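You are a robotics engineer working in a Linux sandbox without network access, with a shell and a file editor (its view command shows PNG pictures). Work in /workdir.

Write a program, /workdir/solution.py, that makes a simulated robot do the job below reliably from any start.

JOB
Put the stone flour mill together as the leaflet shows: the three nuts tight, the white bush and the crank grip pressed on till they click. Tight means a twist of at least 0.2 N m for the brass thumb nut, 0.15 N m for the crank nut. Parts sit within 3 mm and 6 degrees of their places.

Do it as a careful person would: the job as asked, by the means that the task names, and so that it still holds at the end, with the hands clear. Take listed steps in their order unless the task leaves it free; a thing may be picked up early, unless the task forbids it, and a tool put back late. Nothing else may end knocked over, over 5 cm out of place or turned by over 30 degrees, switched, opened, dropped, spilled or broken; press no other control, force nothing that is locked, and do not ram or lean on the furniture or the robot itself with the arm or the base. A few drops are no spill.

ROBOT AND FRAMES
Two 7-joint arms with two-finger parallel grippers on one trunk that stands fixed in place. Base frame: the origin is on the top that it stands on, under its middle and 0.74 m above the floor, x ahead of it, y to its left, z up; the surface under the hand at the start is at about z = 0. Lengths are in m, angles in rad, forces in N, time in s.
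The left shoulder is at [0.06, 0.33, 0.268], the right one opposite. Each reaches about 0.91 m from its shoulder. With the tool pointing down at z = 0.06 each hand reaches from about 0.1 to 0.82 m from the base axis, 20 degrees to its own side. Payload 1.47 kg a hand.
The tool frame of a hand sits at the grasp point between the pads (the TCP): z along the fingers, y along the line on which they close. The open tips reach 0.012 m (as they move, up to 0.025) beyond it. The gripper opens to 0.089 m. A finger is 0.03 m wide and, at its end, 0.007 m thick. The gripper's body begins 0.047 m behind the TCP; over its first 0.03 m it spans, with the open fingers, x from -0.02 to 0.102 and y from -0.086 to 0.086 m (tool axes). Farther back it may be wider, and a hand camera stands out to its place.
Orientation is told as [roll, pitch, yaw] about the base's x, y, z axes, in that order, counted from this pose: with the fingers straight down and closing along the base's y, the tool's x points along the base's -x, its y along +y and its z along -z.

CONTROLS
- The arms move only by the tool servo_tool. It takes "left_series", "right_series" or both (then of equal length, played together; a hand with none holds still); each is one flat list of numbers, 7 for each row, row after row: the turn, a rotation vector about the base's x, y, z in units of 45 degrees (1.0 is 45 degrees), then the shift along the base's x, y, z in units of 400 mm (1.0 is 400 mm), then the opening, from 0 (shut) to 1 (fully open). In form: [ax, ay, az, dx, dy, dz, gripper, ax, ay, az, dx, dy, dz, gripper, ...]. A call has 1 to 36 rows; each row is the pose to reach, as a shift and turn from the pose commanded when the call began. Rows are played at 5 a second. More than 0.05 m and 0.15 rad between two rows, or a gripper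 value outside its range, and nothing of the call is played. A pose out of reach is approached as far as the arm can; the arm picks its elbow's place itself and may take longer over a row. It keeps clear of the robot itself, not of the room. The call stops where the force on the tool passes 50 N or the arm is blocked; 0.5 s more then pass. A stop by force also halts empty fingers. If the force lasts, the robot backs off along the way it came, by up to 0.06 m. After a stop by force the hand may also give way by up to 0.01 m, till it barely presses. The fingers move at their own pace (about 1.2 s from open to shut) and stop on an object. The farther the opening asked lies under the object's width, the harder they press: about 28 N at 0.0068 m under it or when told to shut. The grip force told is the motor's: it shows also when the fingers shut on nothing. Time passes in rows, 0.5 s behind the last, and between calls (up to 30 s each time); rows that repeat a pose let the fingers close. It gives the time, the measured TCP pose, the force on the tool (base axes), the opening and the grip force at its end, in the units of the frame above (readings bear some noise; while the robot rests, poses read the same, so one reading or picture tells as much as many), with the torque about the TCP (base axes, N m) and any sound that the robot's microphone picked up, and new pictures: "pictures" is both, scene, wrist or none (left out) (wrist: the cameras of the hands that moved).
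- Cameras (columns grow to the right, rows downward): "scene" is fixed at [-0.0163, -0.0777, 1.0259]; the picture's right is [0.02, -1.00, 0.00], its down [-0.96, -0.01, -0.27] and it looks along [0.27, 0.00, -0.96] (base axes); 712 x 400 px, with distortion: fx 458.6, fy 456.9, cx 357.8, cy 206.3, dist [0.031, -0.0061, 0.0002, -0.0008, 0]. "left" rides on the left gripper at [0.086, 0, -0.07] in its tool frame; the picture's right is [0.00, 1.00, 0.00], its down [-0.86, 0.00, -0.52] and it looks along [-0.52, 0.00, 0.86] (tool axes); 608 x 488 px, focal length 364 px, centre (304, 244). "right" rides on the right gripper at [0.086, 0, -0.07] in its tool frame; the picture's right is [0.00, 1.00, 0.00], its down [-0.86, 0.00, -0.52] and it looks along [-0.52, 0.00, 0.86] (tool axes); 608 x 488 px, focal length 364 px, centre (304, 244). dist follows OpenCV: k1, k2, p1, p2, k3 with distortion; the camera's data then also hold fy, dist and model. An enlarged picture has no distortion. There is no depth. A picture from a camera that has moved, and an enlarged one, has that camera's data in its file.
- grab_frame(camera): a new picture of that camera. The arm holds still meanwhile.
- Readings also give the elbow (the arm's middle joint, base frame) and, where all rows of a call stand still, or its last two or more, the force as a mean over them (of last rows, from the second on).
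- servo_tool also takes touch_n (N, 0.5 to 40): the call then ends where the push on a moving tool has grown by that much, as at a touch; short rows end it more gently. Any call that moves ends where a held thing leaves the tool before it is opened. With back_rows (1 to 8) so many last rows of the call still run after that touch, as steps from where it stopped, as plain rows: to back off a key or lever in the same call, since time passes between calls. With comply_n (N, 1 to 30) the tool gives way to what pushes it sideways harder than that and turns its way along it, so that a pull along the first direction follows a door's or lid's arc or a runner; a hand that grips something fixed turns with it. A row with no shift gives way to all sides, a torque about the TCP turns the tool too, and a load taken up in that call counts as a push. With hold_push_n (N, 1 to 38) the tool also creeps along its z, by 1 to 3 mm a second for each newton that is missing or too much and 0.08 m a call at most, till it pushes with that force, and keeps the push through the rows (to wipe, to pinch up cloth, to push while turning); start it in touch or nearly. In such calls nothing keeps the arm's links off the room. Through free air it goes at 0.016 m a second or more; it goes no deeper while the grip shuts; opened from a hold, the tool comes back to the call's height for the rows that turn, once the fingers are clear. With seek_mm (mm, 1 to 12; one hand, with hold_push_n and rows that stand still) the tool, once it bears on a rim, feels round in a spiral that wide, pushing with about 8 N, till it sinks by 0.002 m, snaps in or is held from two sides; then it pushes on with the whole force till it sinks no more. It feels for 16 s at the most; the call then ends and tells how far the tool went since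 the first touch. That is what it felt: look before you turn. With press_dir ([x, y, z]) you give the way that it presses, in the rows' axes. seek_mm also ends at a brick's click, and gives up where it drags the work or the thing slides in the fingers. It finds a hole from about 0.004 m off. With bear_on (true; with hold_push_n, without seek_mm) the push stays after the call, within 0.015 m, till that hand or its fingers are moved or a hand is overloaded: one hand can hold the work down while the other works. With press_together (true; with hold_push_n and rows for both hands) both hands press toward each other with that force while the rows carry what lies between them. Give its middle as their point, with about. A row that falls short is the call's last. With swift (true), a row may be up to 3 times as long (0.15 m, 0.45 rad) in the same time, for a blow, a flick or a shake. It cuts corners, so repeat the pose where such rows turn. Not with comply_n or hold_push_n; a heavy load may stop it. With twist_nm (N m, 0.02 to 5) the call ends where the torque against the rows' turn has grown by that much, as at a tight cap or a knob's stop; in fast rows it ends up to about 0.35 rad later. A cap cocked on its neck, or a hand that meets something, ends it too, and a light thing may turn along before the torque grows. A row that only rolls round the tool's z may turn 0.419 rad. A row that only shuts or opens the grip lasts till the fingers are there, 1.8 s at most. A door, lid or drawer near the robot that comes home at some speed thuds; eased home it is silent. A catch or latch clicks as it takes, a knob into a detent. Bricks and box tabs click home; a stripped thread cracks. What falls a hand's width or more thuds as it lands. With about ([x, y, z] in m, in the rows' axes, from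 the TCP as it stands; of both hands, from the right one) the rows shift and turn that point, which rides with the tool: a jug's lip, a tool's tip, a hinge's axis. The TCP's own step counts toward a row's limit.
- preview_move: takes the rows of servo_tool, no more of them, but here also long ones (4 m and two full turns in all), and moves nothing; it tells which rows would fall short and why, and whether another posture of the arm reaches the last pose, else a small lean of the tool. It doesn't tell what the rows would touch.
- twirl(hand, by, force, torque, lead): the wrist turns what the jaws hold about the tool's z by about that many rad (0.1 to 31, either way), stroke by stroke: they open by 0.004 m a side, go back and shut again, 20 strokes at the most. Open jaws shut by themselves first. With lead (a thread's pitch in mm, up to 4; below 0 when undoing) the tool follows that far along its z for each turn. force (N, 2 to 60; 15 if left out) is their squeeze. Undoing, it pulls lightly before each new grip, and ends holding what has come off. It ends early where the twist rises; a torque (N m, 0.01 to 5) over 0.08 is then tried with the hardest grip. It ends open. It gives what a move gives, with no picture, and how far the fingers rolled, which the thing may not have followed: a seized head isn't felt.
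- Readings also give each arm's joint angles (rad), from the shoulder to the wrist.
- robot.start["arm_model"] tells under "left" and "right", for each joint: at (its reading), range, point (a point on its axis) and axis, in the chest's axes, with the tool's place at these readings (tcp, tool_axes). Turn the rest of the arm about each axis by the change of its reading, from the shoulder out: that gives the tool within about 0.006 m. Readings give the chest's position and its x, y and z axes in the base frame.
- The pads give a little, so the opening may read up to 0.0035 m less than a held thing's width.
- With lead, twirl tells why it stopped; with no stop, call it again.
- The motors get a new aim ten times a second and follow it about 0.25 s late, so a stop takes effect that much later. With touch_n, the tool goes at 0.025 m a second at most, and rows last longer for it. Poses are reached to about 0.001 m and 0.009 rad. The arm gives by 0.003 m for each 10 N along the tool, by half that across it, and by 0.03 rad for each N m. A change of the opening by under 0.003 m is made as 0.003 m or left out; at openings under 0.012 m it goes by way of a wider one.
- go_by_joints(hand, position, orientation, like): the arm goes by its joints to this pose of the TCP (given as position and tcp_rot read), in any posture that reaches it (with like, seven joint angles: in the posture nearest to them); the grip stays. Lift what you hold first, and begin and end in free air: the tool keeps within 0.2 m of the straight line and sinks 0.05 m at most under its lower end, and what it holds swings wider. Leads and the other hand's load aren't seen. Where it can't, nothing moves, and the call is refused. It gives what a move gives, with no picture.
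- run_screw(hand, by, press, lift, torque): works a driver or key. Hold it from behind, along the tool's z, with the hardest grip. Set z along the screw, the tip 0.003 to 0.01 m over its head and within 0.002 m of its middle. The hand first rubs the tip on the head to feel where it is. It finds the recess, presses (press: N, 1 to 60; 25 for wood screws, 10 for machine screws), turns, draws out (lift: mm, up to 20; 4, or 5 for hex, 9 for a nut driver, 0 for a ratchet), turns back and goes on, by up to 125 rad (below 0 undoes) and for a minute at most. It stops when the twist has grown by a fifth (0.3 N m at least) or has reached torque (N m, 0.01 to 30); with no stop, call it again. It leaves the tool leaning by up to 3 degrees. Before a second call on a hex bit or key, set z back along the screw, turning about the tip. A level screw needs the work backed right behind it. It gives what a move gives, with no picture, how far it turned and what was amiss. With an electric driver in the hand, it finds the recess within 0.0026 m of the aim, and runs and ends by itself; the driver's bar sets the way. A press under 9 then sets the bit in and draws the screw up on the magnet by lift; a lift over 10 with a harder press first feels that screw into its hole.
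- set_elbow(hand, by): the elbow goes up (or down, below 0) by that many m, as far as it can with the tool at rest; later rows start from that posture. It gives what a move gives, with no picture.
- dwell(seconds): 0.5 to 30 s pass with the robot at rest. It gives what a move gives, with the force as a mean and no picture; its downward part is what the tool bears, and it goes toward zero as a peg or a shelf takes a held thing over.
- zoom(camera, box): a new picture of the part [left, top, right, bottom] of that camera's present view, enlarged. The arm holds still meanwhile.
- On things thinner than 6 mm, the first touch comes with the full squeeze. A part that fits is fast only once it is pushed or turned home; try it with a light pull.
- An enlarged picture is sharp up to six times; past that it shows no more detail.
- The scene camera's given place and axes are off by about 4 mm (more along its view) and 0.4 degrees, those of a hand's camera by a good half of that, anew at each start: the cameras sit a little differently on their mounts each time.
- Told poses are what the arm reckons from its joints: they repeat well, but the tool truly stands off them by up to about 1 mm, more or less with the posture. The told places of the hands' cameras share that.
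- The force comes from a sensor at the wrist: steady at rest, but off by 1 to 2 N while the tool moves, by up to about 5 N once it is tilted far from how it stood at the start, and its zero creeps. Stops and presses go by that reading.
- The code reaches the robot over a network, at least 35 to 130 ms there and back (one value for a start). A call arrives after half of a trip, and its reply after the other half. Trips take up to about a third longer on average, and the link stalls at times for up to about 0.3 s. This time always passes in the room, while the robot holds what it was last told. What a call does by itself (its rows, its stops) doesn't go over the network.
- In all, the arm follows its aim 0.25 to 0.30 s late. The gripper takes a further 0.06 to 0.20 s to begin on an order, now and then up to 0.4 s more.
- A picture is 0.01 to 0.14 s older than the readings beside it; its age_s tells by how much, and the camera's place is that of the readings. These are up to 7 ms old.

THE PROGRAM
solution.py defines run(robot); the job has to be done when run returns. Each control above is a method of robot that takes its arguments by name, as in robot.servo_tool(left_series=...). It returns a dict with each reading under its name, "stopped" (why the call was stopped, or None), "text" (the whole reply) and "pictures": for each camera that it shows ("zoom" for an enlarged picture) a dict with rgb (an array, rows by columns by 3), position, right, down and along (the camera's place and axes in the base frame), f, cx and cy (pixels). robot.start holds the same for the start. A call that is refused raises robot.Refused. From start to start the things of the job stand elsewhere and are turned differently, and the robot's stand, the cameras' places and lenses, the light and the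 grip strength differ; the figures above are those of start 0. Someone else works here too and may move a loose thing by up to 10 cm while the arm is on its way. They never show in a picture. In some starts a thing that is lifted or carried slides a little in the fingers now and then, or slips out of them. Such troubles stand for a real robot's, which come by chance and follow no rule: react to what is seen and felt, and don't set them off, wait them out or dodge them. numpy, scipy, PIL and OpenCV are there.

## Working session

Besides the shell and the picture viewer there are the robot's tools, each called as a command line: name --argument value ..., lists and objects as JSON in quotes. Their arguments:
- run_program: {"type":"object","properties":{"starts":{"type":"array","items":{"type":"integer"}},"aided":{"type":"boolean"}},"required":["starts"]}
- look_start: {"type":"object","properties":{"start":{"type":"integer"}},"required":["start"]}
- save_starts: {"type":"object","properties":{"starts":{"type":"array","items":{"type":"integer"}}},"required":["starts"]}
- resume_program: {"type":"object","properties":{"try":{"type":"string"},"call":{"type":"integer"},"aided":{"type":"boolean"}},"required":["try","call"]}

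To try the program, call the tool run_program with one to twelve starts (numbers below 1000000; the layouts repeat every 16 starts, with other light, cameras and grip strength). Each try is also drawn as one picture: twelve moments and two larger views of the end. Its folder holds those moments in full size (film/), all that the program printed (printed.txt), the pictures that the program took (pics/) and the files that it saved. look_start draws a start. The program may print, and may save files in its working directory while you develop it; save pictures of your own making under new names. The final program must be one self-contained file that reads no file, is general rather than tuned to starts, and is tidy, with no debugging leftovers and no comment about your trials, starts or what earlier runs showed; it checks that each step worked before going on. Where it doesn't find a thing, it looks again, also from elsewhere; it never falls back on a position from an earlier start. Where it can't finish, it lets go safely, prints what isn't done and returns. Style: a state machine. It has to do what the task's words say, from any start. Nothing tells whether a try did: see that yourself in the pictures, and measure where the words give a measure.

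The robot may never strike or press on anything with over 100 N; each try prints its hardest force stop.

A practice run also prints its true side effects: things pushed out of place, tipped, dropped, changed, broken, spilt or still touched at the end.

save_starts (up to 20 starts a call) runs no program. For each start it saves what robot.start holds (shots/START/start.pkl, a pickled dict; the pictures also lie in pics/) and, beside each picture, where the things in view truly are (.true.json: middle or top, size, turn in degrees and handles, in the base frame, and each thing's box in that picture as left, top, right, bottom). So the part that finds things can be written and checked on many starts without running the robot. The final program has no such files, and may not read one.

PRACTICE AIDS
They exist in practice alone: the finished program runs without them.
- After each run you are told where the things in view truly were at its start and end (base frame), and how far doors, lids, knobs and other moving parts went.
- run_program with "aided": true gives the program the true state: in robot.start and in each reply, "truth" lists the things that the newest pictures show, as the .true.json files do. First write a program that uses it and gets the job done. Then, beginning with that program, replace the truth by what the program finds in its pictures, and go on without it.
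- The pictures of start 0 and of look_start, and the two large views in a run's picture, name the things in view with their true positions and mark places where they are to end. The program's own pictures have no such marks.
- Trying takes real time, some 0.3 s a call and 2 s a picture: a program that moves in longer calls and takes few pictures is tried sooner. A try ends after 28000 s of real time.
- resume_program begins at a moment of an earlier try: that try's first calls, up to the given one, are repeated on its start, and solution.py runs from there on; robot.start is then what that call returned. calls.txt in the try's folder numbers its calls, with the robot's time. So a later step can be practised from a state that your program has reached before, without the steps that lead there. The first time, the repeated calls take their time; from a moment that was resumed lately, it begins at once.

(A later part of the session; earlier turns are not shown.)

View /workdir/work/m.png

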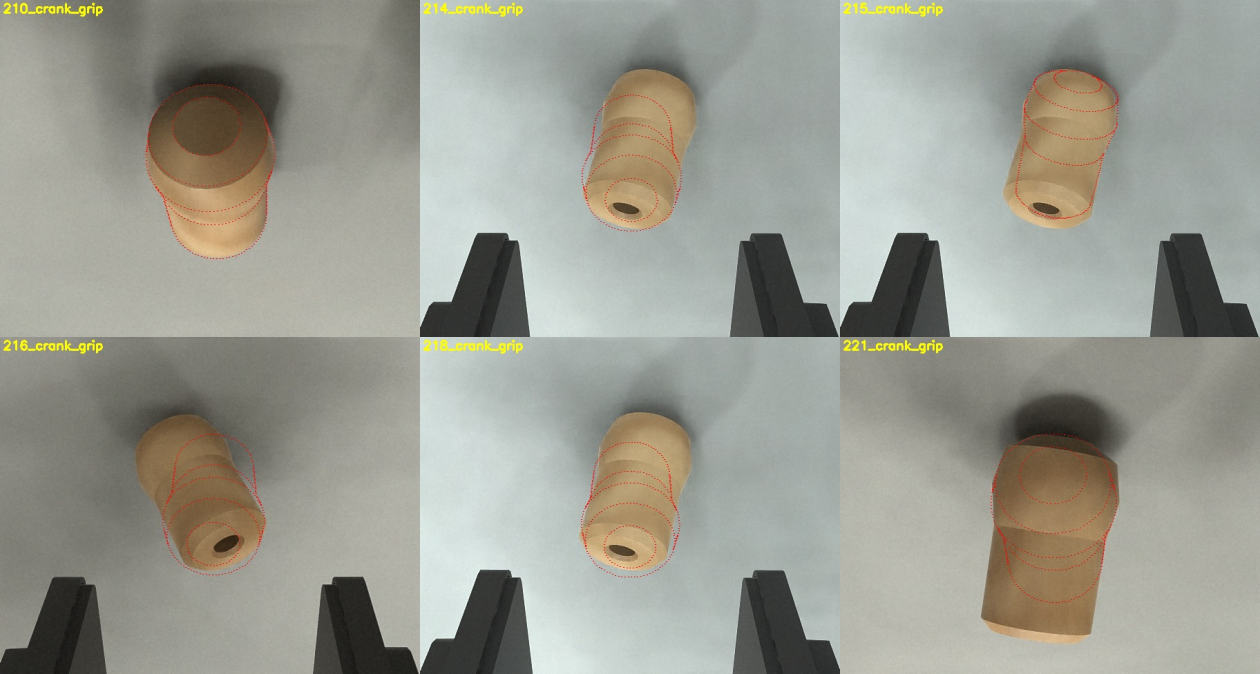

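```bash
cd /workdir/work; cat src/c_parts.py
```

```text
# ---------------------------------------------------------------- the kit (sizes in mm)

SIXTH = TURN / 6
THREAD = 1 * MM
THROW = (72, 0)
ALL_ROUND = tuple(range(0, 360, 15))


class Hold:
    """Where the jaws can take an upright part: its width there, the place of their tips, their headings,
    and how much wider they open for it."""

    def __init__(self, width, tips, at=(0, 0), headings=ALL_ROUND, slack=16):
        self.width, self.spot, self.headings = width * MM, np.array([*at, tips]) * MM, np.radians(headings)
        self.opening = self.width + slack * MM


class Kind:
    """A sort of part: its shape upright on its foot, its colour against the table's (lightness, red and blue on a
    log scale, and how much they vary), its holds (the first is the one for fitting it), the turn after which
    it looks the same (none if it is round), the other angles at which it can lie on the table, and lines on it
    that only help to tell which way it lies."""

    def __init__(self, name, solids, colour, holds, period=0.0, leans=(), marks=()):
        self.name, self.solids, self.holds, self.period, self.marks = name, solids, holds, period, marks
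        self.body = max(solids, key=lambda solid: np.prod(solid.high - solid.low))
        self.leans = np.radians([0, *leans])
        self.colour, self.gloss = np.array(colour[:3]), colour[3]
        self.low = np.min([solid.low for solid in solids], axis=0)
        self.high = np.max([solid.high for solid in solids], axis=0)
        self.middle, self.height = (self.low + self.high) / 2, self.high[2]
        self.corners = np.array(list(itertools.product(*zip(self.low, self.high))))

    def unlike(self, colour):
        """How far a colour is from the part's own. Gloss changes the strength of a hue, but hardly its sort."""
        lighter, redder, bluer = colour - self.colour
        strength, sort = math.hypot(*self.colour[1:]), math.atan2(self.colour[2], self.colour[1])
        shades = (0.025 + 0.1 * self.gloss * strength, 0.022 + 0.015 * strength, 0.2 * self.gloss)
        return np.linalg.norm(about_z(-sort) @ (redder, bluer, lighter) / shades)


def ring(outer, height, bevel, inner, lead_in):
    return Lathe([(inner, 0), (outer, 0), (outer, height - bevel), (outer - bevel, height),
                  (inner + lead_in, height), (inner, height - lead_in)])


def knob(radius, height):
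    return Lathe([(3.3, 1), (4.3, 0), (6.5, 0), (7.1, 0.6), (7.1, 4.8), (radius - 0.5, 4.8), (radius, 5.3),
                  (radius, height - 0.9), (radius - 0.9, height), (0, height), (0, 13), (3.3, 13)])


def base_solids():
    return [Prism([rectangle(-72, 72, -45, 45, 8)], 0, 46), Prism([rectangle(-71, 71, -44, 44, 7)], 46, 47),
            tube(0, 26.1, 47, 51, 1.2), tube(0, 3.9, 51, 81.5, 1.2),
            *(tube(0, 2.95, 47, 119.3, 1.0, (x, 0)) for x in (-54, 54)),
            Wire([(-29.8, -45.02, 7.7), (29.8, -45.02, 7.7), (29.8, -45.02, 39), (-29.8, -45.02, 39)])]


def drawer_solids():
    """The origin lies where the front plate meets the box."""
    return [Prism([rectangle(-28.6, 28.6, 0, 77.6), rectangle(-25.1, 25.1, 0.01, 73.8)], 0, 27.3, floor=3.2),
            Prism([rectangle(-33.6, 33.6, -5.8, 0)], 0, 32.6), Prism([rectangle(-5.9, 5.9, -27.5, -5.8, 2)], 6, 25.3)]


def runner_solids():
    return [Lathe([(4.2, 0), (23.7, 0), (23.7, 19), (22.7, 20), (10.5, 20), (10.5, 10), (4.2, 10)]),
            Prism([arc(10.45), hexagon(12.3)], 10, 20),
            *(Wire(level(arc(2.9, at=at), 20)) for at in arc(14.4, 0, 300, count=6))]


def bridge_solids():
    half = np.vstack([[(38, -10.9), (65.2, -12.5), (65.2, 12.5), (38, 10.9)], arc(29.8, 21.5, 158.5, count=24)])
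    return [Prism([np.vstack([half, -half]), arc(16.5), arc(3.8, at=(54, 0)), arc(3.8, at=(-54, 0))], 0, 7.5)]


def crank_solids():
    outline = np.vstack([arc(11.9, 34.3, 325.7, count=40), arc(9, -132, 132, THROW, 34)])
    return [Prism([outline, hexagon(10.5)], 0, 7.7), tube(0, 3, 7.7, 25.3, 0.9, THROW)]


def shaft_solids():
    return [Prism([hexagon(11.5)], 1, 10), tube(0, 7, 10, 93.1), Prism([hexagon(10)], 93.1, 99.2),
            Prism([hexagon(8.4)], 100.5, 100.7), tube(0, 3, 100.7, 114.7, 1.0)]


def hopper_solids():
    return [Lathe([(12.5, 0), (15.5, 0), (15.5, 5), (18, 5), (29.6, 36), (29.6, 56), (27.6, 56), (26.6, 55),
                   (26.6, 36), (12.5, 5)])]


def lid_solids():
    return [Lathe([(9.4, 0), (26, 0), (26, 6), (29.7, 6), (29.7, 13.1), (28.9, 13.9), (10.3, 13.9), (9.4, 13)])]


def plug(bore, stem, step, flange, height):
    return Lathe([(bore, 0), (stem, 0), (stem, step), (flange, step), (flange, height - 0.85),
                  (flange - 0.85, height), (bore, height)])


def grip_solids():
    return [Lathe([(3.2, 0), (8.9, 0), (10.85, 1.9), (10.85, 19.2), (12.3, 28), (10.8, 35), (6.1, 37.5), (0, 37.5),
                   (0, 20), (3.2, 20)])]


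ACROSS, LENGTHWISE, SLANTING = (0, 180), (90, 270), (-35, 35, 145, 215)
GREEN, WOOD, BLACK, STEEL = (-0.4, -0.1, 0.01, 1), (-0.05, 0.19, -0.2, 1.3), (-0.7, 0, 0.01, 1.3), (-0.1, 0, 0, 1.6)
BASE = Kind("base", base_solids(), GREEN, [Hold(7.8, 65)], TURN)
CORK = Kind("cork pad", [ring(23.7, 8, 0.5, 4.25, 1)], (-0.24, 0.31, -0.32, 1), [Hold(47.2, 1.5)])
DRAWER = Kind("drawer", drawer_solids(), WOOD,
              [Hold(57.8, 6, (0, 22), LENGTHWISE), Hold(3.9, 10, (0, 75.7), ACROSS),
               *(Hold(3.7, 10, (x, 26), LENGTHWISE) for x in (-26.9, 26.9))], TURN, leans=(180,))
DRAWER_KNOB = Hold(12, 7, (0, -24), LENGTHWISE)
SPRING = Kind("spring", [Lathe([(4.9, 0), (6.6, 1.3), (6.6, 14.8), (4.9, 14.8)])], STEEL, [Hold(14, 3)], leans=(90,),
              marks=[Wire(level(arc(6.62), z)) for z in np.arange(2.4, 14, 2.35)])
BED = Kind("bed stone", [ring(23.7, 16, 0.9, 7.9, 1)], (-0.35, 0.01, 0, 1), [Hold(48, 3)], leans=(90,))
RUNNER = Kind("runner stone", runner_solids(), (0.12, 0.11, -0.14, 1), [Hold(48, 4)], SIXTH, leans=(90, 180))
PILLAR = Kind("pillar", [ring(8.75, 53, 0.5, 3.5, 0.7)], BLACK, [Hold(18, 30)], leans=(90,))
CASING = Kind("casing", [ring(29.7, 53, 0.7, 26.7, 0.7)], (-0.35, 0, 0, 1.3), [Hold(59.6, 30)], leans=(90,))
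BRIDGE = Kind("bridge", bridge_solids(), GREEN, [Hold(59, 1.3, headings=ACROSS), Hold(59, 1.3, headings=SLANTING)],
              TURN / 2)
NUT = Kind("brass nut", [knob(12.35, 17)], (-0.1, 0.38, -0.55, 3), [Hold(25.4, 6)], leans=(43, 90, 180))
HOPPER = Kind("hopper", hopper_solids(), (-1.0, 0.52, -0.44, 2), [Hold(59.8, 37)], leans=(69.5, 180))
SHAFT = Kind("shaft", shaft_solids(), STEEL, [Hold(14, 80)], SIXTH, leans=(90,))
LID = Kind("lid", lid_solids(), WOOD, [Hold(59, 7)], leans=(180,))
BUSH = Kind("bush", [plug(7.3, 9, 7.5, 13.25, 15.9)], (0.32, 0.02, -0.01, 1), [Hold(26.8, 9)], leans=(60.5, 90, 180))
CRANK = Kind("crank", crank_solids(), GREEN,
             [Hold(13.8, 1.3, (29, 0), ACROSS), Hold(24, 1.3, headings=SLANTING), Hold(6, 11, THROW)], TURN, leans=(-168,))
PIN = Kind("crank's pin", CRANK.solids[-1:], STEEL, [])
TIP = Kind("shaft's tip", SHAFT.solids[-1:], STEEL, [])
WASHER = Kind("washer", [ring(10.7, 4.8, 0.4, 3.45, 0.6)], (0.2, 0.01, 0.01, 2), [Hold(21.6, 0.9)])
CRANK_NUT = Kind("crank nut", [knob(13.3, 17.2)], BLACK, [Hold(27.2, 6)], leans=(38.5, 90, 180))
GRIP = Kind("crank grip", grip_solids(), WOOD, [Hold(24.6, 20)], leans=(87.2,))
HOLDER = Kind("shaft in its holder", [Prism([rectangle(-24, 24, -24, 24, 2), rectangle(-8, 8, -8, 8)], 0, 31.5),
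                                      tube(0, 7, 31.5, 98), tube(0, 3, 98, 119.7)], WOOD, [], TURN / 4)


class State(enum.Enum):
    SURVEY = "look over the table and find the parts"
    CHOOSE = "work out what is to be done next"
    LOCATE = "look at a part from close by"
    SEARCH = "give up the place where a part was thought to be"
    GRASP = "pick it up"
    SET_DOWN = "put it on a free spot of the table"
    SHOVE = "push it out to where it can be picked up, or the mill away from it"
    DRAG = "drag the base toward a place where it can be worked on"
    ALIGN = "bring it over the mill and measure both"
    INSERT = "lower it to its seat"
    SLIDE = "start the drawer into its opening"
    CHECK = "let go and see that it sits"
    SHUT = "shut the drawer"
    TIGHTEN = "turn a nut tight"
    PRESS = "press the bush home"
    SQUEEZE = "squeeze the grip home"
    FINISH = "set the crank as the leaflet shows it"
    RECOVER = "get clear after trouble"
    LEAVE = "take the hands away and report"


class Step:
    """One part's fitting. Its seat lies in the frame of the part it ends on (the height in that of the base);
    it meets the part it slips over, or a peg on that, at the entry height, is set with so much push (N),
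    and may stand proud of its seat until it is made fast. A delicate one is never rubbed into its place."""

    def __init__(self, kind, at, entry, onto=BASE, over=None, peg=None, push=12.0, delicate=False,
                 fasten=None, proud=0.0, twist=0.0):
        self.kind, self.at, self.entry, self.proud = kind, np.array(at) * MM, entry * MM, proud * MM
        self.onto, self.over, self.peg = onto, over or onto, peg
        self.push, self.delicate, self.fasten, self.twist = push, delicate, fasten, twist
        self.period = SIXTH if kind is CRANK else kind.period


LEAFLET = [
    Step(CORK, (0, 0, 51), 81.5, push=4.5),
    Step(DRAWER, (0, -45, 9.2), 9.2, push=9, fasten=State.SHUT, proud=44),
    Step(SPRING, (0, 0, 59), 81.5, push=8.5),
    Step(BED, (0, 0, 59), 78),
    Step(RUNNER, (0, 0, 75.5), 81.5),
    Step(PILLAR, (54, 0, 47), 119),
    Step(PILLAR, (-54, 0, 47), 119),
    Step(CASING, (0, 0, 47), 95.5),
    Step(BRIDGE, (0, 0, 100), 119),
    Step(NUT, (54, 0, 107.5), 119, fasten=State.TIGHTEN, proud=6.5, twist=0.2),
    Step(NUT, (-54, 0, 107.5), 119, fasten=State.TIGHTEN, proud=6.5, twist=0.2),
    Step(HOPPER, (0, 0, 102.3), 107.5, BRIDGE),
    Step(SHAFT, (0, 0, 83.4), 95.5, RUNNER),
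    Step(LID, (0, 0, 152.3), 158.3, HOPPER),
    Step(BUSH, (0, 0, 158.3), 176.5, LID, SHAFT, fasten=State.PRESS, proud=1.2),
    Step(CRANK, (0, 0, 175.8), 183, SHAFT, push=5, delicate=True),
    Step(WASHER, (0, 0, 183.7), 198, SHAFT, peg=TIP, push=7, delicate=True),
    Step(CRANK_NUT, (0, 0, 188.4), 198, SHAFT, peg=TIP, push=9, fasten=State.TIGHTEN, proud=6, twist=0.15),
    Step(GRIP, (*THROW, 183.5), 201.1, CRANK, peg=PIN, push=2.5, delicate=True, fasten=State.SQUEEZE, proud=2),
]


def step_of(kind):
    return next(step for step in LEAFLET if step.kind is kind)
```

```bash
cd /workdir/work; cat src/g_plan.py
```

```text
# ---------------------------------------------------------------- planning

DRAWER_RUN = 0.042
HAUL = 0.05
STAND_OFF = 0.06
CLAMP_SLACK = 0.028
PITCHES = (0, 0.2, -0.2, 0.4, -0.4, 0.6, -0.6)
PUSHER = Hold(0, 1.5, slack=0)


@dataclass
class Errand:
    """One trip with one part. The grasp is the tool's pose in the part's frame; the rest is how the part
    will lie when it is put on the table."""
    thing: Thing
    arm: Arm
    hold: Hold
    grasp: Pose
    rest: Pose
    ease: float
    merit: float
    goal: Pose = None
    step: Step = None

    def to(self, goal, ease, step=None):
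        wind = [self.arm.posture(pose @ self.grasp)[0][6] for pose in (self.thing.pose, goal)] if ease > 0 else (0, 0)
        return Errand(self.thing, self.arm, self.hold, self.grasp, self.rest, min(self.ease, ease),
                      self.merit + 0.3 * ease - 0.02 * abs(wind[1] - wind[0]), goal, step)

    @property
    def rank(self):
        return self.ease > 0, self.ease + self.merit

    def attitude(self):
        return attitude(settled(self.thing.kind, self.rest))

    def bulk(self):
        return np.vstack([hand_points(self.hold.opening), self.grasp.inverse(part_points(self.thing.kind))])


def best(errands):
    return max(errands, key=lambda errand: errand.rank, default=None)


def feasible(errand):
    return errand is not None and errand.ease > 0


def grasp_pose(spot, hold, heading, pitch=0.0):
    """The tool with its tips at a spot; when it is pitched, with their lower corner there."""
    corner = np.sign(pitch) * np.array([10 * MM, 0.0, -0.5 * MM])
    return hand_pose(spot, heading, pitch) @ Pose(corner - (0.0, 0.0, tip_length(hold.width)))


def resting(kind, R):
    """A part in this attitude on the table, with its middle over the origin."""
    return Pose((*-(R @ kind.middle)[:2], -(part_points(kind) @ R[2]).min()), R)


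def settled(kind, pose):
    """Where a part comes to lie that is let go in this pose: it tips over its lowest edge toward upright."""
    fall = pose.lean - max(lean for lean in np.abs(kind.leans) if lean < pose.lean + 0.1)
    if fall < 0.1:
        return pose
    edge = min(pose(part_points(kind)), key=lambda point: point[2])
    R = turned(fall * unit(cross(pose.R[:, 2], UP)))
    return resting(kind, R @ pose.R).shifted((edge + R @ (pose(kind.middle) - edge)) * (1, 1, 0))


def attitude(pose):
    """0 for a part that stands upright, 1 for one on its side, 2 for one upside down."""
    return int(np.searchsorted((0.4, 2.3), pose.lean))


def side_holds(kind, hold):
    """For a part on its side: holds, their places along its axis, and their headings against it."""
    yield hold, max(hold.spot[2], 0.65 * kind.height), 0.0
    if kind in (SHAFT, PILLAR):
        yield from ((hold, share * kind.height, 0.0) for share in (0.15, 0.3, 0.45, 0.85))
    if kind not in (SHAFT, HOPPER, SPRING):
        yield Hold(kind.height / MM, 0), kind.height / 2, math.pi / 2


def grasps(thing, any_way):
    """The ways to take a part: the hold, the grasp, how awkward it is, and how the part will then be put down."""
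    kind, pose, hold = thing.kind, thing.pose, thing.kind.holds[0]
    upright, as_it_lies = resting(kind, np.eye(3)), resting(kind, pose.R)
    if attitude(pose) == 0:
        for number, hold in enumerate(kind.holds if any_way else [hold]):
            for heading, pitch in itertools.product(hold.headings, PITCHES if any_way else (0,)):
                yield hold, grasp_pose(hold.spot, hold, heading, pitch), abs(pitch) + 0.2 * number, upright
    elif any_way and attitude(pose) == 1:
        x, y, z = pose((*hold.spot[:2], max(hold.spot[2], 0.65 * kind.height)))
        spot, heading = (x, y, max(z - 10 * MM, MM)), math.atan2(pose.R[1, 2], pose.R[0, 2])
        for turn, pitch in ((0, 0.9), (0, 1.05), (math.pi, -0.6), (0, 0.5), (math.pi, -0.3)):
            if pose.lean - abs(pitch) < 1.0:
                yield hold, pose.inverse @ grasp_pose(spot, hold, heading + turn, pitch), 0.0, upright
        for other, at, side in side_holds(kind, hold):
            x, y, z = pose((0, 0, at))
            for turn, pitch in itertools.product((side, side + math.pi), PITCHES):
                tool = grasp_pose((x, y, max(z - 10 * MM, MM)), other, heading + turn, pitch)
                yield other, pose.inverse @ tool, abs(pitch) + 5 * abs(at - kind.middle[2]), as_it_lies
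    elif any_way:
        spot, lean = (*pose((*hold.spot[:2], kind.middle[2]))[:2], MM), math.pi / 2 if math.pi / 2 in kind.leans else 1.36
        for heading, pitch in itertools.product(hold.headings, (1.05, *PITCHES)):
            tool = grasp_pose(spot, hold, pose.yaw + heading, pitch)
            yield hold, pose.inverse @ tool, abs(pitch), as_it_lies
            if pitch in (1.05, -0.6):
                axis = -np.sign(pitch) * tool.R[:, 1]
                turn = angle_about(axis, pose.R[:, 2], UP) % TURN - lean
                yield hold, pose.inverse @ tool, 0.0, resting(kind, turned(turn * axis) @ pose.R)


def tight_grasps(thing):
    """The same for a part that is hemmed in: with the jaws barely open, and with the edge of the pads."""
    for (hold, grasp, awkward, rest), edge in itertools.product(grasps(thing, True), (0, -8 * MM, 8 * MM)):
        tool = thing.pose @ grasp
        tool = tool.shifted(edge * cross(UP, tool.R[:, 1]))
        yield Hold(hold.width / MM, 0, slack=7), thing.pose.inverse @ tool, awkward + 30 * abs(edge), rest


def pushes(thing, way):
    """The tool's poses with the fingers close behind a part that is to be pushed this way."""
    outline, across = thing.outline, cross(UP, way)
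    for pitch, side, turn in itertools.product((*PITCHES, 0.8), (0, -8 * MM, 8 * MM), np.arange(8) * TURN / 8):
        spot = thing.middle * (1, 1, 0) + side * across + PUSHER.spot
        tool = grasp_pose(spot, PUSHER, math.atan2(way[1], way[0]) + turn, pitch)
        low = tool(hand_points(PUSHER.opening))
        low = low[low[:, 2] < thing.top + 3 * MM]
        ahead = outline[np.abs((outline - spot) @ across) < np.abs((low - spot) @ across).max() + 3 * MM]
        lead = low[np.argmax(low @ way - 0.05 * low[:, 2])]
        if lead[2] < 0.04:
            yield tool.shifted(((ahead @ way).min() - (low @ way).max() - 3 * MM) * way)


def escapes(outline, ways, around, crowd):
    """The shifts along these ways that get an outline away from some columns and run into none; the best first."""
    runs, least, moves = np.arange(0.01, 0.125, 0.01), min(clearance(outline, around), 3 * MM) - 1.5 * MM, []
    for way in ways:
        free = np.cumprod([clearance(outline + run * way, around) > least for run in runs]) * (runs > 0.025)
        rooms = np.array([clearance(outline + run * way, crowd) for run in runs])
        gains = (rooms - clearance(outline, crowd) - 0.1 * runs) * free
        moves += [(gains.max(), runs[gains.argmax()] * way)] * bool(gains.max() > 0)
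    return [shift for _, shift in sorted(moves, key=lambda move: -move[0])]


def spins(pose, period):
    return [pose.spun(angle) for angle in np.arange(0, TURN - 0.01, period or TURN / 24)]


def sagging(seat):
    """A drawer that has been started into its opening and hangs there."""
    return seat @ Pose((0, 0, -2.6 * MM), turned((0.06, 0, 0)))


def track(start, goal):
    """The outlines of the base as it is dragged to a goal, and may turn on the way."""
    rim = along(level(BASE.solids[0].loops[0], 0), 0.01)[0]
    return np.vstack([pose.spun(slew * min(7 * apart(pose.p, start.p), 0.3))(rim)
                      for pose in line(start, goal, 0.012) for slew in (-1, 0, 1)])


class Planner:
    """Chooses hands, grasps and places so that every move is within reach and clear."""

    def __init__(self, room):
        self.room = room
        self.site = None
        self.busy = None

    def spaces(self, without):
        return {arm: Space(self.room, arm, without) for arm in self.room.arms}

    def picks(self, thing, spaces, any_way, tight=False):
        picks = []
        for hold, grasp, awkward, rest in tight_grasps(thing) if tight else grasps(thing, any_way):
            tool, points = thing.pose @ grasp, hand_points(hold.opening)
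            body = points[points[:, 2] < -0.035]
            if any_way and min(clearance(tool(body), thing.columns), (rest @ grasp)(body)[:, 2].min() - 3 * MM) < 2 * MM:
                continue
            for arm, space in spaces.items():
                ease = space.ease(tool, points)
                merit = 0.3 * ease - awkward + 0.15 * (arm is self.busy)
                picks.append(Errand(thing, arm, hold, grasp, rest, ease, merit))
        return sorted(picks, key=lambda pick: pick.rank, reverse=True)

    @staticmethod
    def placing(space, pick, goal, step):
        """The ease of putting a part at its goal."""
        if step is None:
            return space.ease(goal @ pick.grasp, pick.bulk)
        points = hand_points(pick.hold.opening)
        if step.kind is DRAWER:
            return min(space.ease(drawn_out(goal, 0.012) @ pick.grasp, points),
                       space.ease(drawn_out(goal, DRAWER_RUN + 0.008) @ pick.grasp, pick.bulk))
        return space.ease(goal.raised(0.01) @ pick.grasp, points, max(step.entry - step.at[2], 0.03) + 0.01)

    def direct(self, thing, goals, step, without=()):
        """The best single trip of a part to one of the goals."""
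        spaces, known, errands = self.spaces((thing, *without)), {}, []
        picks = [pick for pick in self.picks(thing, spaces, step is None) if pick.ease > 0]
        for arm in self.room.arms:
            for pick, goal in itertools.product([pick for pick in picks if pick.arm is arm][:12], goals):
                tool = goal @ pick.grasp
                key = (arm, *np.round([*tool.p, *tool.R[:, 0]], 3))
                if key not in known:
                    known[key] = self.placing(spaces[arm], pick, goal, step)
                errands.append(pick.to(goal, known[key], step))
        return best(errands)

    def blocker(self, errand):
        """The loose part that is most in the way of an errand."""
        points = [(errand.thing.pose @ errand.grasp)(hand_points(errand.hold.opening))]
        if errand.goal:
            runs = (0.0, DRAWER_RUN + 0.008) if errand.step and errand.step.kind is DRAWER else (0.0,)
            points += [(drawn_out(errand.goal, run) @ errand.grasp)(errand.bulk) for run in runs]
        return min((thing for thing in self.room.movable if thing is not errand.thing),
                   key=lambda thing: min(clearance(some, thing.columns, 0.2) for some in points))

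    def free_spots(self, thing):
        """Spots with room for a part and the fingers, off the base's and the drawer's way; nearest first."""
        site, floor = self.site or self.room.base.pose, self.room.floor
        front = 0.05 if self.room.done(step_of(DRAWER)) else 0.15
        columns = [*self.room.around([thing]),
                   column(*site((0, -front / 2, 0))[:2], 1, half=(0.085, 0.055 + front / 2), yaw=site.yaw),
                   *(column(*pose.p[:2], 1, 0.09) for pose in line(self.room.base.pose, site, 0.02) if self.site)]
        spare = gaps(floor, columns)[0].min(axis=1) - apart(thing.kind.low, thing.kind.high) / 2.5
        cost = sum(np.linalg.norm(floor - place * (1, 1, 0), axis=1) for place in (thing.middle, site.p))
        spots = []
        for i in np.argsort(cost - 4 * np.minimum(spare, 0.04)):
            if spare[i] > 0.016 and all(apart(floor[i], spot) > 0.035 for spot in spots):
                spots.append(floor[i])
        return spots

    def put_away(self, picks, spaces, suits=lambda errand: True):
        """A trip to the nearest free spot that suits, with one of these grasps."""
        thing, narrow = picks[0].thing, []
        spots = self.free_spots(thing)
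        for spot in spots[:60] + spots[60::3]:
            errands = []
            for pick, turn in itertools.product(picks, np.arange(12) * TURN / 12):
                goal = flat(*spot, turn) @ pick.rest
                errands.append(pick.to(goal, self.placing(spaces[pick.arm], pick, goal, None)))
            errands.sort(key=lambda errand: errand.rank, reverse=True)
            for errand in filter(feasible, errands[:12 if Thing(thing.kind, picks[0].rest).period else 1]):
                if errand.ease < min(0.5, picks[-1].ease):
                    narrow.append(errand)
                elif suits(errand):
                    return errand
        return next(filter(suits, sorted(narrow, key=lambda errand: -errand.ease)[:20]), None)

    def aside(self, thing, suits=lambda errand: True, waiting=(), tight=False):
        """Moves a part to a free spot, as near upright as it can be; if it is hemmed in, its neighbour goes first,
        or else it is pushed out."""
        spaces = self.spaces((thing,))
        picks = [pick for pick in self.picks(thing, spaces, True, tight) if pick.ease > 0]
        for way_up in range(3):
            few = [pick for arm in spaces
                   for pick in [pick for pick in picks if pick.arm is arm and pick.attitude == way_up][:2]]
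            few.sort(key=lambda pick: -pick.ease)
            errand = few and (self.put_away(few, spaces, suits)
                              or way_up < attitude(thing.pose) and self.put_away(few, spaces))
            if errand:
                return errand
        if picks or thing in waiting:
            return None
        if tight:
            return self.shove(thing)
        pick = best(self.picks(thing, self.spaces((thing, *self.room.movable)), True))
        return (feasible(pick) and self.aside(self.blocker(pick), waiting=(*waiting, thing))
                or self.aside(thing, suits, waiting, True))

    def shove(self, thing):
        """A push that gets a part away from what stands next to it, or else the mill away from the part."""
        room, base, around = self.room, self.room.base, self.room.around([thing])
        ways = [about_z(bearing)[:, 0] for bearing in np.arange(36) * TURN / 36] * (thing in room.movable)
        pushed = (self.push([thing], shift) for shift in escapes(thing.outline, ways, around, around))
        outline = np.vstack([part.outline for part in room.mill if part.kind in (BASE, DRAWER)])
        ways = [side * axis for axis in base.pose.R.T[:2] for side in (-1, 1)]
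        moved = (self.push([base, *room.mill], shift)
                 for shift in escapes(outline, ways, room.around(room.mill), thing.columns)
                 if self.workable(base.pose.shifted(shift), 0.1))
        return next(filter(None, itertools.chain(pushed, moved)), None)

    def push(self, things, shift):
        """A push with the closed fingers that moves the first of these things, and the others with it."""
        thing, spaces, points = things[0], self.spaces(things), hand_points(PUSHER.opening)
        around, riders = self.room.around(things), [piece for rider in things[1:] for piece in rider.columns]
        for tool in pushes(thing, unit(shift)):
            stops = [tool.shifted(share * shift) for share in (0, 1, 0.67, 0.33)]
            if clearance(tool(points), riders + around) > MM and all(clearance(stop(points), around) > MM for stop in stops):
                for arm, space in spaces.items():
                    if all(space.comfort(stop) > 0 and space.ease(stop, points) > -0.17 for stop in stops):
                        return Errand(thing, arm, PUSHER, thing.pose.inverse @ tool, thing.pose, 1.0, 0.0,
                                      thing.pose.shifted(shift))
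        return None

    def toward(self, thing, goals, step):
        """The next trip that gets a part nearer to one of the goals."""
        errand = self.direct(thing, goals, step)
        if feasible(errand):
            return errand
        errand = self.direct(thing, goals, step, self.room.movable)

        def suits(trip):
            moved = Thing(thing.kind, settled(thing.kind, trip.goal))
            if trip.attitude:
                picks = self.picks(moved, self.spaces((thing,)), True)
                return any(pick.attitude < trip.attitude and pick.ease > 0.5 for pick in picks)
            then = self.direct(moved, goals, step, (thing, *self.room.movable))
            return feasible(then) and then.ease > 0.2

        return feasible(errand) and self.aside(self.blocker(errand)) or self.aside(thing, suits)

    def tow(self):
        """A drag of the base toward its site; what lies in its way goes first."""
        base, spaces = self.room.base, self.spaces(self.room.mill)
        way = self.site.p - base.pose.p
        goal = base.pose.shifted(unit(way) * min(np.linalg.norm(way), HAUL))
        for thing in self.room.movable:
            if clearance(track(base.pose, goal), thing.columns) < 6 * MM:
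                return self.aside(thing)
        picks = [pick for pick in self.picks(base, spaces, True) if pick.ease > 0]
        for pick in picks:
            pick.merit += 0.5 * abs((goal @ pick.grasp).R[:, 1] @ unit(way))
        errand = best(pick.to(goal, spaces[pick.arm].ease(goal @ pick.grasp, hand_points(pick.hold.opening)))
                      for pick in picks)
        return errand if feasible(errand) else None

    def errand_for(self, step):
        room, base = self.room, self.room.base.pose
        if not room.done(LEAFLET[0]) and not self.workable(base, 0.4 if self.site else 0.1):
            self.site = self.site and Pose(self.site.p, base.R)
            if not (self.site and self.workable(self.site, 0.5)):
                self.site = self.better_site()
            return self.site and self.tow()
        self.site = None
        lane = [column(*base((0, -0.11, 0))[:2], 1, half=(0.052, 0.065), yaw=base.yaw)]
        for thing in room.movable if step.kind is DRAWER else ():
            if clearance(thing.pose(part_points(thing.kind)), lane) < 0 and thing.kind is not DRAWER:
                return self.aside(thing)
        goals = spins(room.seat(step), step.period)
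        if step.kind is CRANK:
            eases = [self.clamp(goal, CRANK.height, room.fitted(SHAFT))[0] for goal in goals]
            goals = [goal for goal, ease in zip(goals, eases) if ease >= min(0.8, max(eases))]
        things = sorted((thing for thing in room.loose if thing.kind is step.kind),
                        key=lambda thing: apart(thing.pose.p, goals[0].p))
        return next(filter(None, (self.toward(thing, goals, step) for thing in things)), None)

    def over(self, spot, hold, without, arms=None, other_tool=None):
        """The ease, arm and pose with which a hand best works at a spot from above, free to turn."""
        choices = []
        for arm in arms or self.room.arms:
            space = Space(self.room, arm, without, other_tool)
            tool = arm.wound(grasp_pose(spot, hold, 0.0), 0.0)
            choices.append((space.ease(tool, swept_points(hold.opening)), arm, tool))
        return max(choices, key=lambda choice: choice[0] * (1.1 if choice[1] is self.busy else 1.0))

    def at_knob(self, drawer):
        """The ease, arm and grasp with which a hand best takes the drawer's knob and pushes it home."""
        points, choices = hand_points(DRAWER_KNOB.opening), []
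        home = drawn_out(self.room.seat(step_of(DRAWER)), 8 * MM - step_of(DRAWER).proud)
        for (arm, space), heading in itertools.product(self.spaces((drawer,)).items(), DRAWER_KNOB.headings):
            grasp = grasp_pose(DRAWER_KNOB.spot, DRAWER_KNOB, heading)
            choices.append((min(space.ease(pose.raised(5 * MM) @ grasp, points) for pose in (drawer.pose, home)), arm, grasp))
        return max(choices, key=lambda choice: choice[0] * (1.1 if choice[1] is self.busy else 1.0))

    def clamp(self, crank, width, *without, nut=True):
        """The ease, arm and pose with which a level hand best closes over the crank's end and leaves room
        for the other hand at the nut; and that hand's pose."""
        centre, points, choices = crank((*PIN.middle[:2], width / 2)), hand_points(width + CLAMP_SLACK), []
        for arm in self.room.arms:
            space = Space(self.room, arm, without)
            for slant, side in itertools.product(np.radians(range(-90, 91, 15)), (UP, -UP)):
                way = -about_z(crank.yaw + slant)[:, 0]
                tool = Pose(centre, np.column_stack([cross(side, way), side, way])).advanced(0.011 - tip_length(width))
                ease = min(space.ease(tool, points, 0.0), space.ease(tool.advanced(-STAND_OFF), points))
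                choices.append((ease - 0.05 * abs(slant), arm, tool, None))
        choices.sort(key=lambda choice: -choice[0])
        if nut:
            hold, few = CRANK_NUT.holds[0], choices[:4]
            spot = np.append(crank.p[:2], step_of(CRANK_NUT).at[2]) + hold.spot
            partners = [self.over(spot, hold, without, [self.room.other(arm)], tool) for _, arm, tool, _ in few]
            choices = [(min(choice[0], ease), *choice[1:3], tool) for choice, (ease, _, tool) in zip(few, partners)]
        return max(choices, key=lambda choice: choice[0])

    def workable(self, site, least):
        """Whether the steps that need the most room have this much ease, with the base at a site
        and loose parts gone."""
        trial = Room(self.room.arms)
        trial.clutter = self.room.fixed
        trial.things = [Thing(BASE, site), *(thing for thing in self.room.loose if thing not in self.room.movable)]
        planner = Planner(trial)
        spaces = planner.spaces(())

        def eases(step):
            thing, hold = Thing(step.kind, trial.seat(step, BASE)), step.kind.holds[0]
            if step.kind is NUT:
                return [planner.over(thing.pose(hold.spot), hold, ())[0]]
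            if step.kind is DRAWER and planner.at_knob(Thing(DRAWER, sagging(thing.pose)))[0] <= least:
                return []
            if step.kind is CRANK:
                return (planner.clamp(goal, CRANK.height)[0] for goal in spins(thing.pose, SIXTH))
            return (self.placing(space, Errand(thing, arm, hold, grasp, Pose(), 1, 0), thing.pose, step)
                    for arm, space in spaces.items() for _, grasp, _, _ in grasps(thing, False))

        return all(any(ease > least for ease in eases(step))
                   for step in LEAFLET if step.kind in (DRAWER, BRIDGE, NUT, CRANK))

    def better_site(self):
        """A workable site for the base, as near as may be to where it stands, with few parts in the way."""
        room, base, sites = self.room, self.room.base.pose, []
        fixed = [*room.fixed, *map(foot_of, room.arms)]
        room_now = min(clearance(track(base, base), fixed) - 2 * MM, 0.01)
        for far, bearing in itertools.product((0.03, 0.05, 0.075, 0.1, 0.14, 0.19, 0.25), np.arange(16) * TURN / 16):
            site = base.shifted(far * about_z(bearing)[:, 0])
            outlines = track(base, site)
            if site.p[0] > 0.15 and clearance(outlines, fixed) > room_now:
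                in_way = sum(clearance(outlines, thing.columns) < 6 * MM for thing in room.loose)
                sites.append((0.3 * in_way + 10 * far, site))
        sites.sort(key=lambda pair: pair[0])
        return next((site for _, site in sites if self.workable(site, 0.7)), None)
```

```bash
cd /workdir/work; cp -r src old/src13; sed -n 95,214p src/b_vision.py; cat inject.py; cat ed.py
```

```text
    @property
    def seen(self):
        return self.share > 0.33 and self.count >= 25


def contour(solids, pose, view, step, bodies=()):
    """The model's edge points in sight: their places, pixels and normals in the picture."""
    pieces = [piece for solid in solids for piece in solid.edges(pose.inverse(view.pose.p), step)]
    points = pose(np.vstack([piece[0] for piece in pieces]))
    ways = np.vstack([piece[1] for piece in pieces]) @ pose.R.T
    pixels = view.project(points)
    runs = view.project(points + 0.1 * MM * ways) - pixels
    keep = view.shows(pixels) & (np.linalg.norm(runs, axis=1) > 0.02 * MM / view.grain(pose.p))
    keep[keep] = ~hidden(points[keep], view.pose.p, [(solids, pose), *bodies, *view.bodies])
    return points[keep], pixels[keep], unit(runs[keep])[:, ::-1] * (1, -1)


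def flow(view, points, directions):
    """How the pixels of points move per metre along directions."""
    still = view.project(points)
    return np.stack([(view.project(points + 1e-5 * d) - still) / 1e-5 for d in directions], axis=-1)


def extent(solids):
    low, high = np.min([s.low for s in solids], 0), np.max([s.high for s in solids], 0)
    return (low + high) / 2, float(np.linalg.norm(high - low)) / 2


def search_pose(solids, pose, view, freedom, bodies, cell):
    """The pose, out of a grid of shifts and the given turns, that the picture's edges bear out best;
    in doubt, the one with the smaller shift."""
    middle, radius = extent(solids)
    pivot = middle if freedom.pivot is None else freedom.pivot
    shrink = min(1.0, view.grain(pose(middle)) / (0.7 * cell))
    size = np.maximum(np.round(view.size * shrink).astype(int), 8)
    fan = Edges(cv2.resize(view.rgb, tuple(size), interpolation=cv2.INTER_AREA), 1.0).fan(8)
    ranges = [np.arange(-round(r / cell), round(r / cell) + 1) * cell for r in freedom.search]
    shifts = np.stack(np.meshgrid(*ranges), -1).reshape(-1, 3)
    best = (-1.0, pose)
    for turn in freedom.turns:
        R = turned(freedom.axes @ turn) @ pose.R
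        trial = Pose(pose(pivot) - R @ pivot, R)
        points, pixels, normals = contour(solids, trial, view, max(radius / 14, MM), bodies)
        if len(points) < 12:
            continue
        layer = np.round(np.arctan2(normals[:, 1], normals[:, 0]) * 8 / math.pi).astype(int) % 8
        moves = flow(view, points, freedom.axes.T)
        for chunk in np.array_split(shifts, len(shifts) // 800 + 1):
            at = ((pixels[..., None] + moves @ chunk.T + 0.5) * (size / view.size)[:, None]).astype(np.int32)
            rows, columns = np.clip(at[:, 1], 0, size[1] - 1), np.clip(at[:, 0], 0, size[0] - 1)
            scores = fan[layer[:, None], rows, columns].mean(0) - 0.004 * np.linalg.norm(chunk, axis=1) / MM
            if scores.max() > best[0]:
                best = (scores.max(), trial.shifted(freedom.axes @ chunk[scores.argmax()]))
    return best[1]


def nearest_edges(edges, pixels, normals, reach):
    """For each point, the offset (pixels) to the likeliest edge across it, and that edge's clearness."""
    offsets = np.arange(-math.ceil(reach) - 1, math.ceil(reach) + 1.1, 0.5)
    strength = edges.across(pixels[:, None] + offsets[:, None] * normals[:, None], normals[:, None])
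    before, here, after = strength[:, :-2], strength[:, 1:-1], strength[:, 2:]
    peaks = (here >= before) & (here > after)
    worth = peaks * here / (here + 2.0) * np.exp(-(offsets[1:-1] / reach) ** 2)
    i, j = np.arange(len(pixels)), worth.argmax(1)
    bend = np.minimum(before[i, j] - 2 * here[i, j] + after[i, j], -1e-6)
    fine = np.clip(0.5 * (before[i, j] - after[i, j]) / bend, -0.5, 0.5)
    return offsets[j + 1] + 0.5 * fine, peaks[i, j] * here[i, j] ** 2 / (here[i, j] ** 2 + 1)


def fit_model(solids, pose, views, freedom, bodies=()):
    """Fits a model's edges to pictures, from a guess that may be off by the given freedom.
    In a direction that the edges leave open, it keeps the place of the guess."""
    middle, radius = extent(solids)
    pivot = middle if freedom.pivot is None else freedom.pivot
    anchor = pose(pivot)
    if any(freedom.search) or len(freedom.turns) > 1:
        pose = search_pose(solids, pose, views[0], freedom, bodies, max(0.5 * MM, views[0].grain(pose.p)))
    guess = pose
    spread = np.maximum(np.array(freedom.spread, float), 1e-7)
    maps = [Edges(view.rgb, float(np.clip(0.1 * MM / view.grain(pose(middle)), 0.8, 1.4))) for view in views]
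    share, count = 0.0, 0
    for reach in (0.8 * MM, 0.6 * MM, 0.4 * MM, 0.3 * MM, 0.25 * MM, 0.25 * MM):
        rows, misses, weights, hits = [], [], [], []
        for view, edges in zip(views, maps):
            points, pixels, normals = contour(solids, pose, view, max(radius / 35, 0.4 * MM), bodies)
            if len(points) < 12:
                continue
            grain = view.grain(pose(middle))
            span = max(reach / grain, 1.5)
            offsets, clearness = nearest_edges(edges, pixels, normals, span)
            levers = points - pose(pivot)
            motions = [*freedom.axes.T, *(np.cross(axis, levers) for axis in freedom.axes.T)]
            rows.append(np.einsum("nk,nkj->nj", normals, flow(view, points, motions)))
            misses.append(offsets)
            scatter = max(0.5, 0.04 * MM / grain) * math.sqrt(max(len(points) / 40, 1))
            weights.append(clearness / (1 + (2.5 * offsets / span) ** 2) / scatter ** 2)
            hits.append((clearness > 0.5) & (np.abs(offsets) < 0.7 * span))
        if not rows:
            return Fit(guess, 0.0, 0)
        J, miss, weight, hit = map(np.concatenate, (rows, misses, weights, hits))
        off = np.concatenate([pose(pivot) - anchor, turn_of(pose.R @ guess.R.T)])
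        off = (off.reshape(2, 3) @ freedom.axes).ravel()
        step = np.linalg.solve(J.T @ (J * weight[:, None]) + np.diag(spread ** -2),
                               J.T @ (weight * miss) - off / spread ** 2)
        R = turned(freedom.axes @ step[3:]) @ pose.R
        pose = Pose(pose(pivot) + freedom.axes @ step[:3] - R @ pivot, R)
        share, count = float(hit.mean()), len(hit)
    return Fit(pose, share, count)


def evidence(solids, pose, view, bodies=()):
    """How many more of a model's edge points have the picture's lines running their way than a wrong model has."""
    _, pixels, normals = contour(solids, pose, view, 0.5 * MM, bodies)
    grain = view.grain(pose.p)
    edges = Edges(view.rgb, float(np.clip(0.15 * MM / grain, 0.8, 2)))
    near = pixels[:, None] + np.linspace(-0.3, 0.3, 5)[:, None] * MM / grain * normals[:, None]
    across, lengthwise = (np.sum(edges.across(near, way[:, None]) ** 2, axis=1)
                          for way in (normals, normals[:, ::-1] * (1, -1)))
    return np.sum((across - 3 * lengthwise) / (across + 3 * lengthwise + 5) - 0.25)
# ---- development harness: drops made on purpose
_SURVEYS, _LIMIT = 18, 6000
_align = Job.align
def _dropping_align(self):
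    n = LEAFLET.index(self.step); seed = int(os.getcwd().split('start')[-1])
    rng = np.random.default_rng([seed, n]); done = self.__dict__.setdefault('dropped', set())
    odds = {SHAFT: 0.45, CRANK: 0.55, GRIP: 0.5, WASHER: 0.4, CRANK_NUT: 0.4, CORK: 0.1, PILLAR: 0.12, NUT: 0.18, BED: 0.15, CASING: 0.15}.get(self.step.kind, 0.25)
    if n in done or rng.random() > odds: return _align(self)
    done.add(n); arm, thing = self.errand.arm, self.errand.thing; space = Space(self.room, arm, (thing,))
    near = rng.random() < 0.45; pts = np.vstack([hand_points(OPEN), arm.in_hand(part_points(thing.kind))])
    for _ in range(300):
        at = self.room.base.pose.p + rng.uniform(-0.16, 0.16, 3) if near else arm.aim.p + rng.normal(size=3) * 0.03
        tool = Pose((*at[:2], arm.aim.p[2] + rng.uniform(0.01, 0.11)), arm.aim.R @ turned((rng.normal() * 0.15, rng.normal() * 0.45, 0)))
        below = Thing(thing.kind, tool @ arm.in_hand).outline
        if space.ease(tool, pts) > 0.5 and clearance(below, self.room.around([thing])) > 0.004 and (not near or clearance(below, self.room.base.columns) < 0.035): break
    else: return _align(self)
    self.travel(arm, tool); arm.set_opening(min(arm.width + 0.02, OPEN)); arm.gripped = 1.0
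    print('    DROPPED', thing.kind.name, 'near' * near, thing.middle / MM, 'lean %.2f' % thing.pose.lean)
    raise Trouble('dropped on purpose')
Job.align = _dropping_align
def sub(fn, old, new):
    s = open(fn).read()
    assert s.count(old) == 1, (fn, old, s.count(old))
    open(fn, 'w').write(s.replace(old, new))
def between(fn, a, b, new):
    s = open(fn).read()
    i = s.index(a); j = s.index(b, i) if b else len(s)
    open(fn, 'w').write(s[:i] + new + s[j:])
A, B, C, D, E, F, G, H = ('/workdir/work/src/%s.py' % n for n in 'a_geometry b_vision c_parts d_arm e_room f_find g_plan h_job'.split())
```

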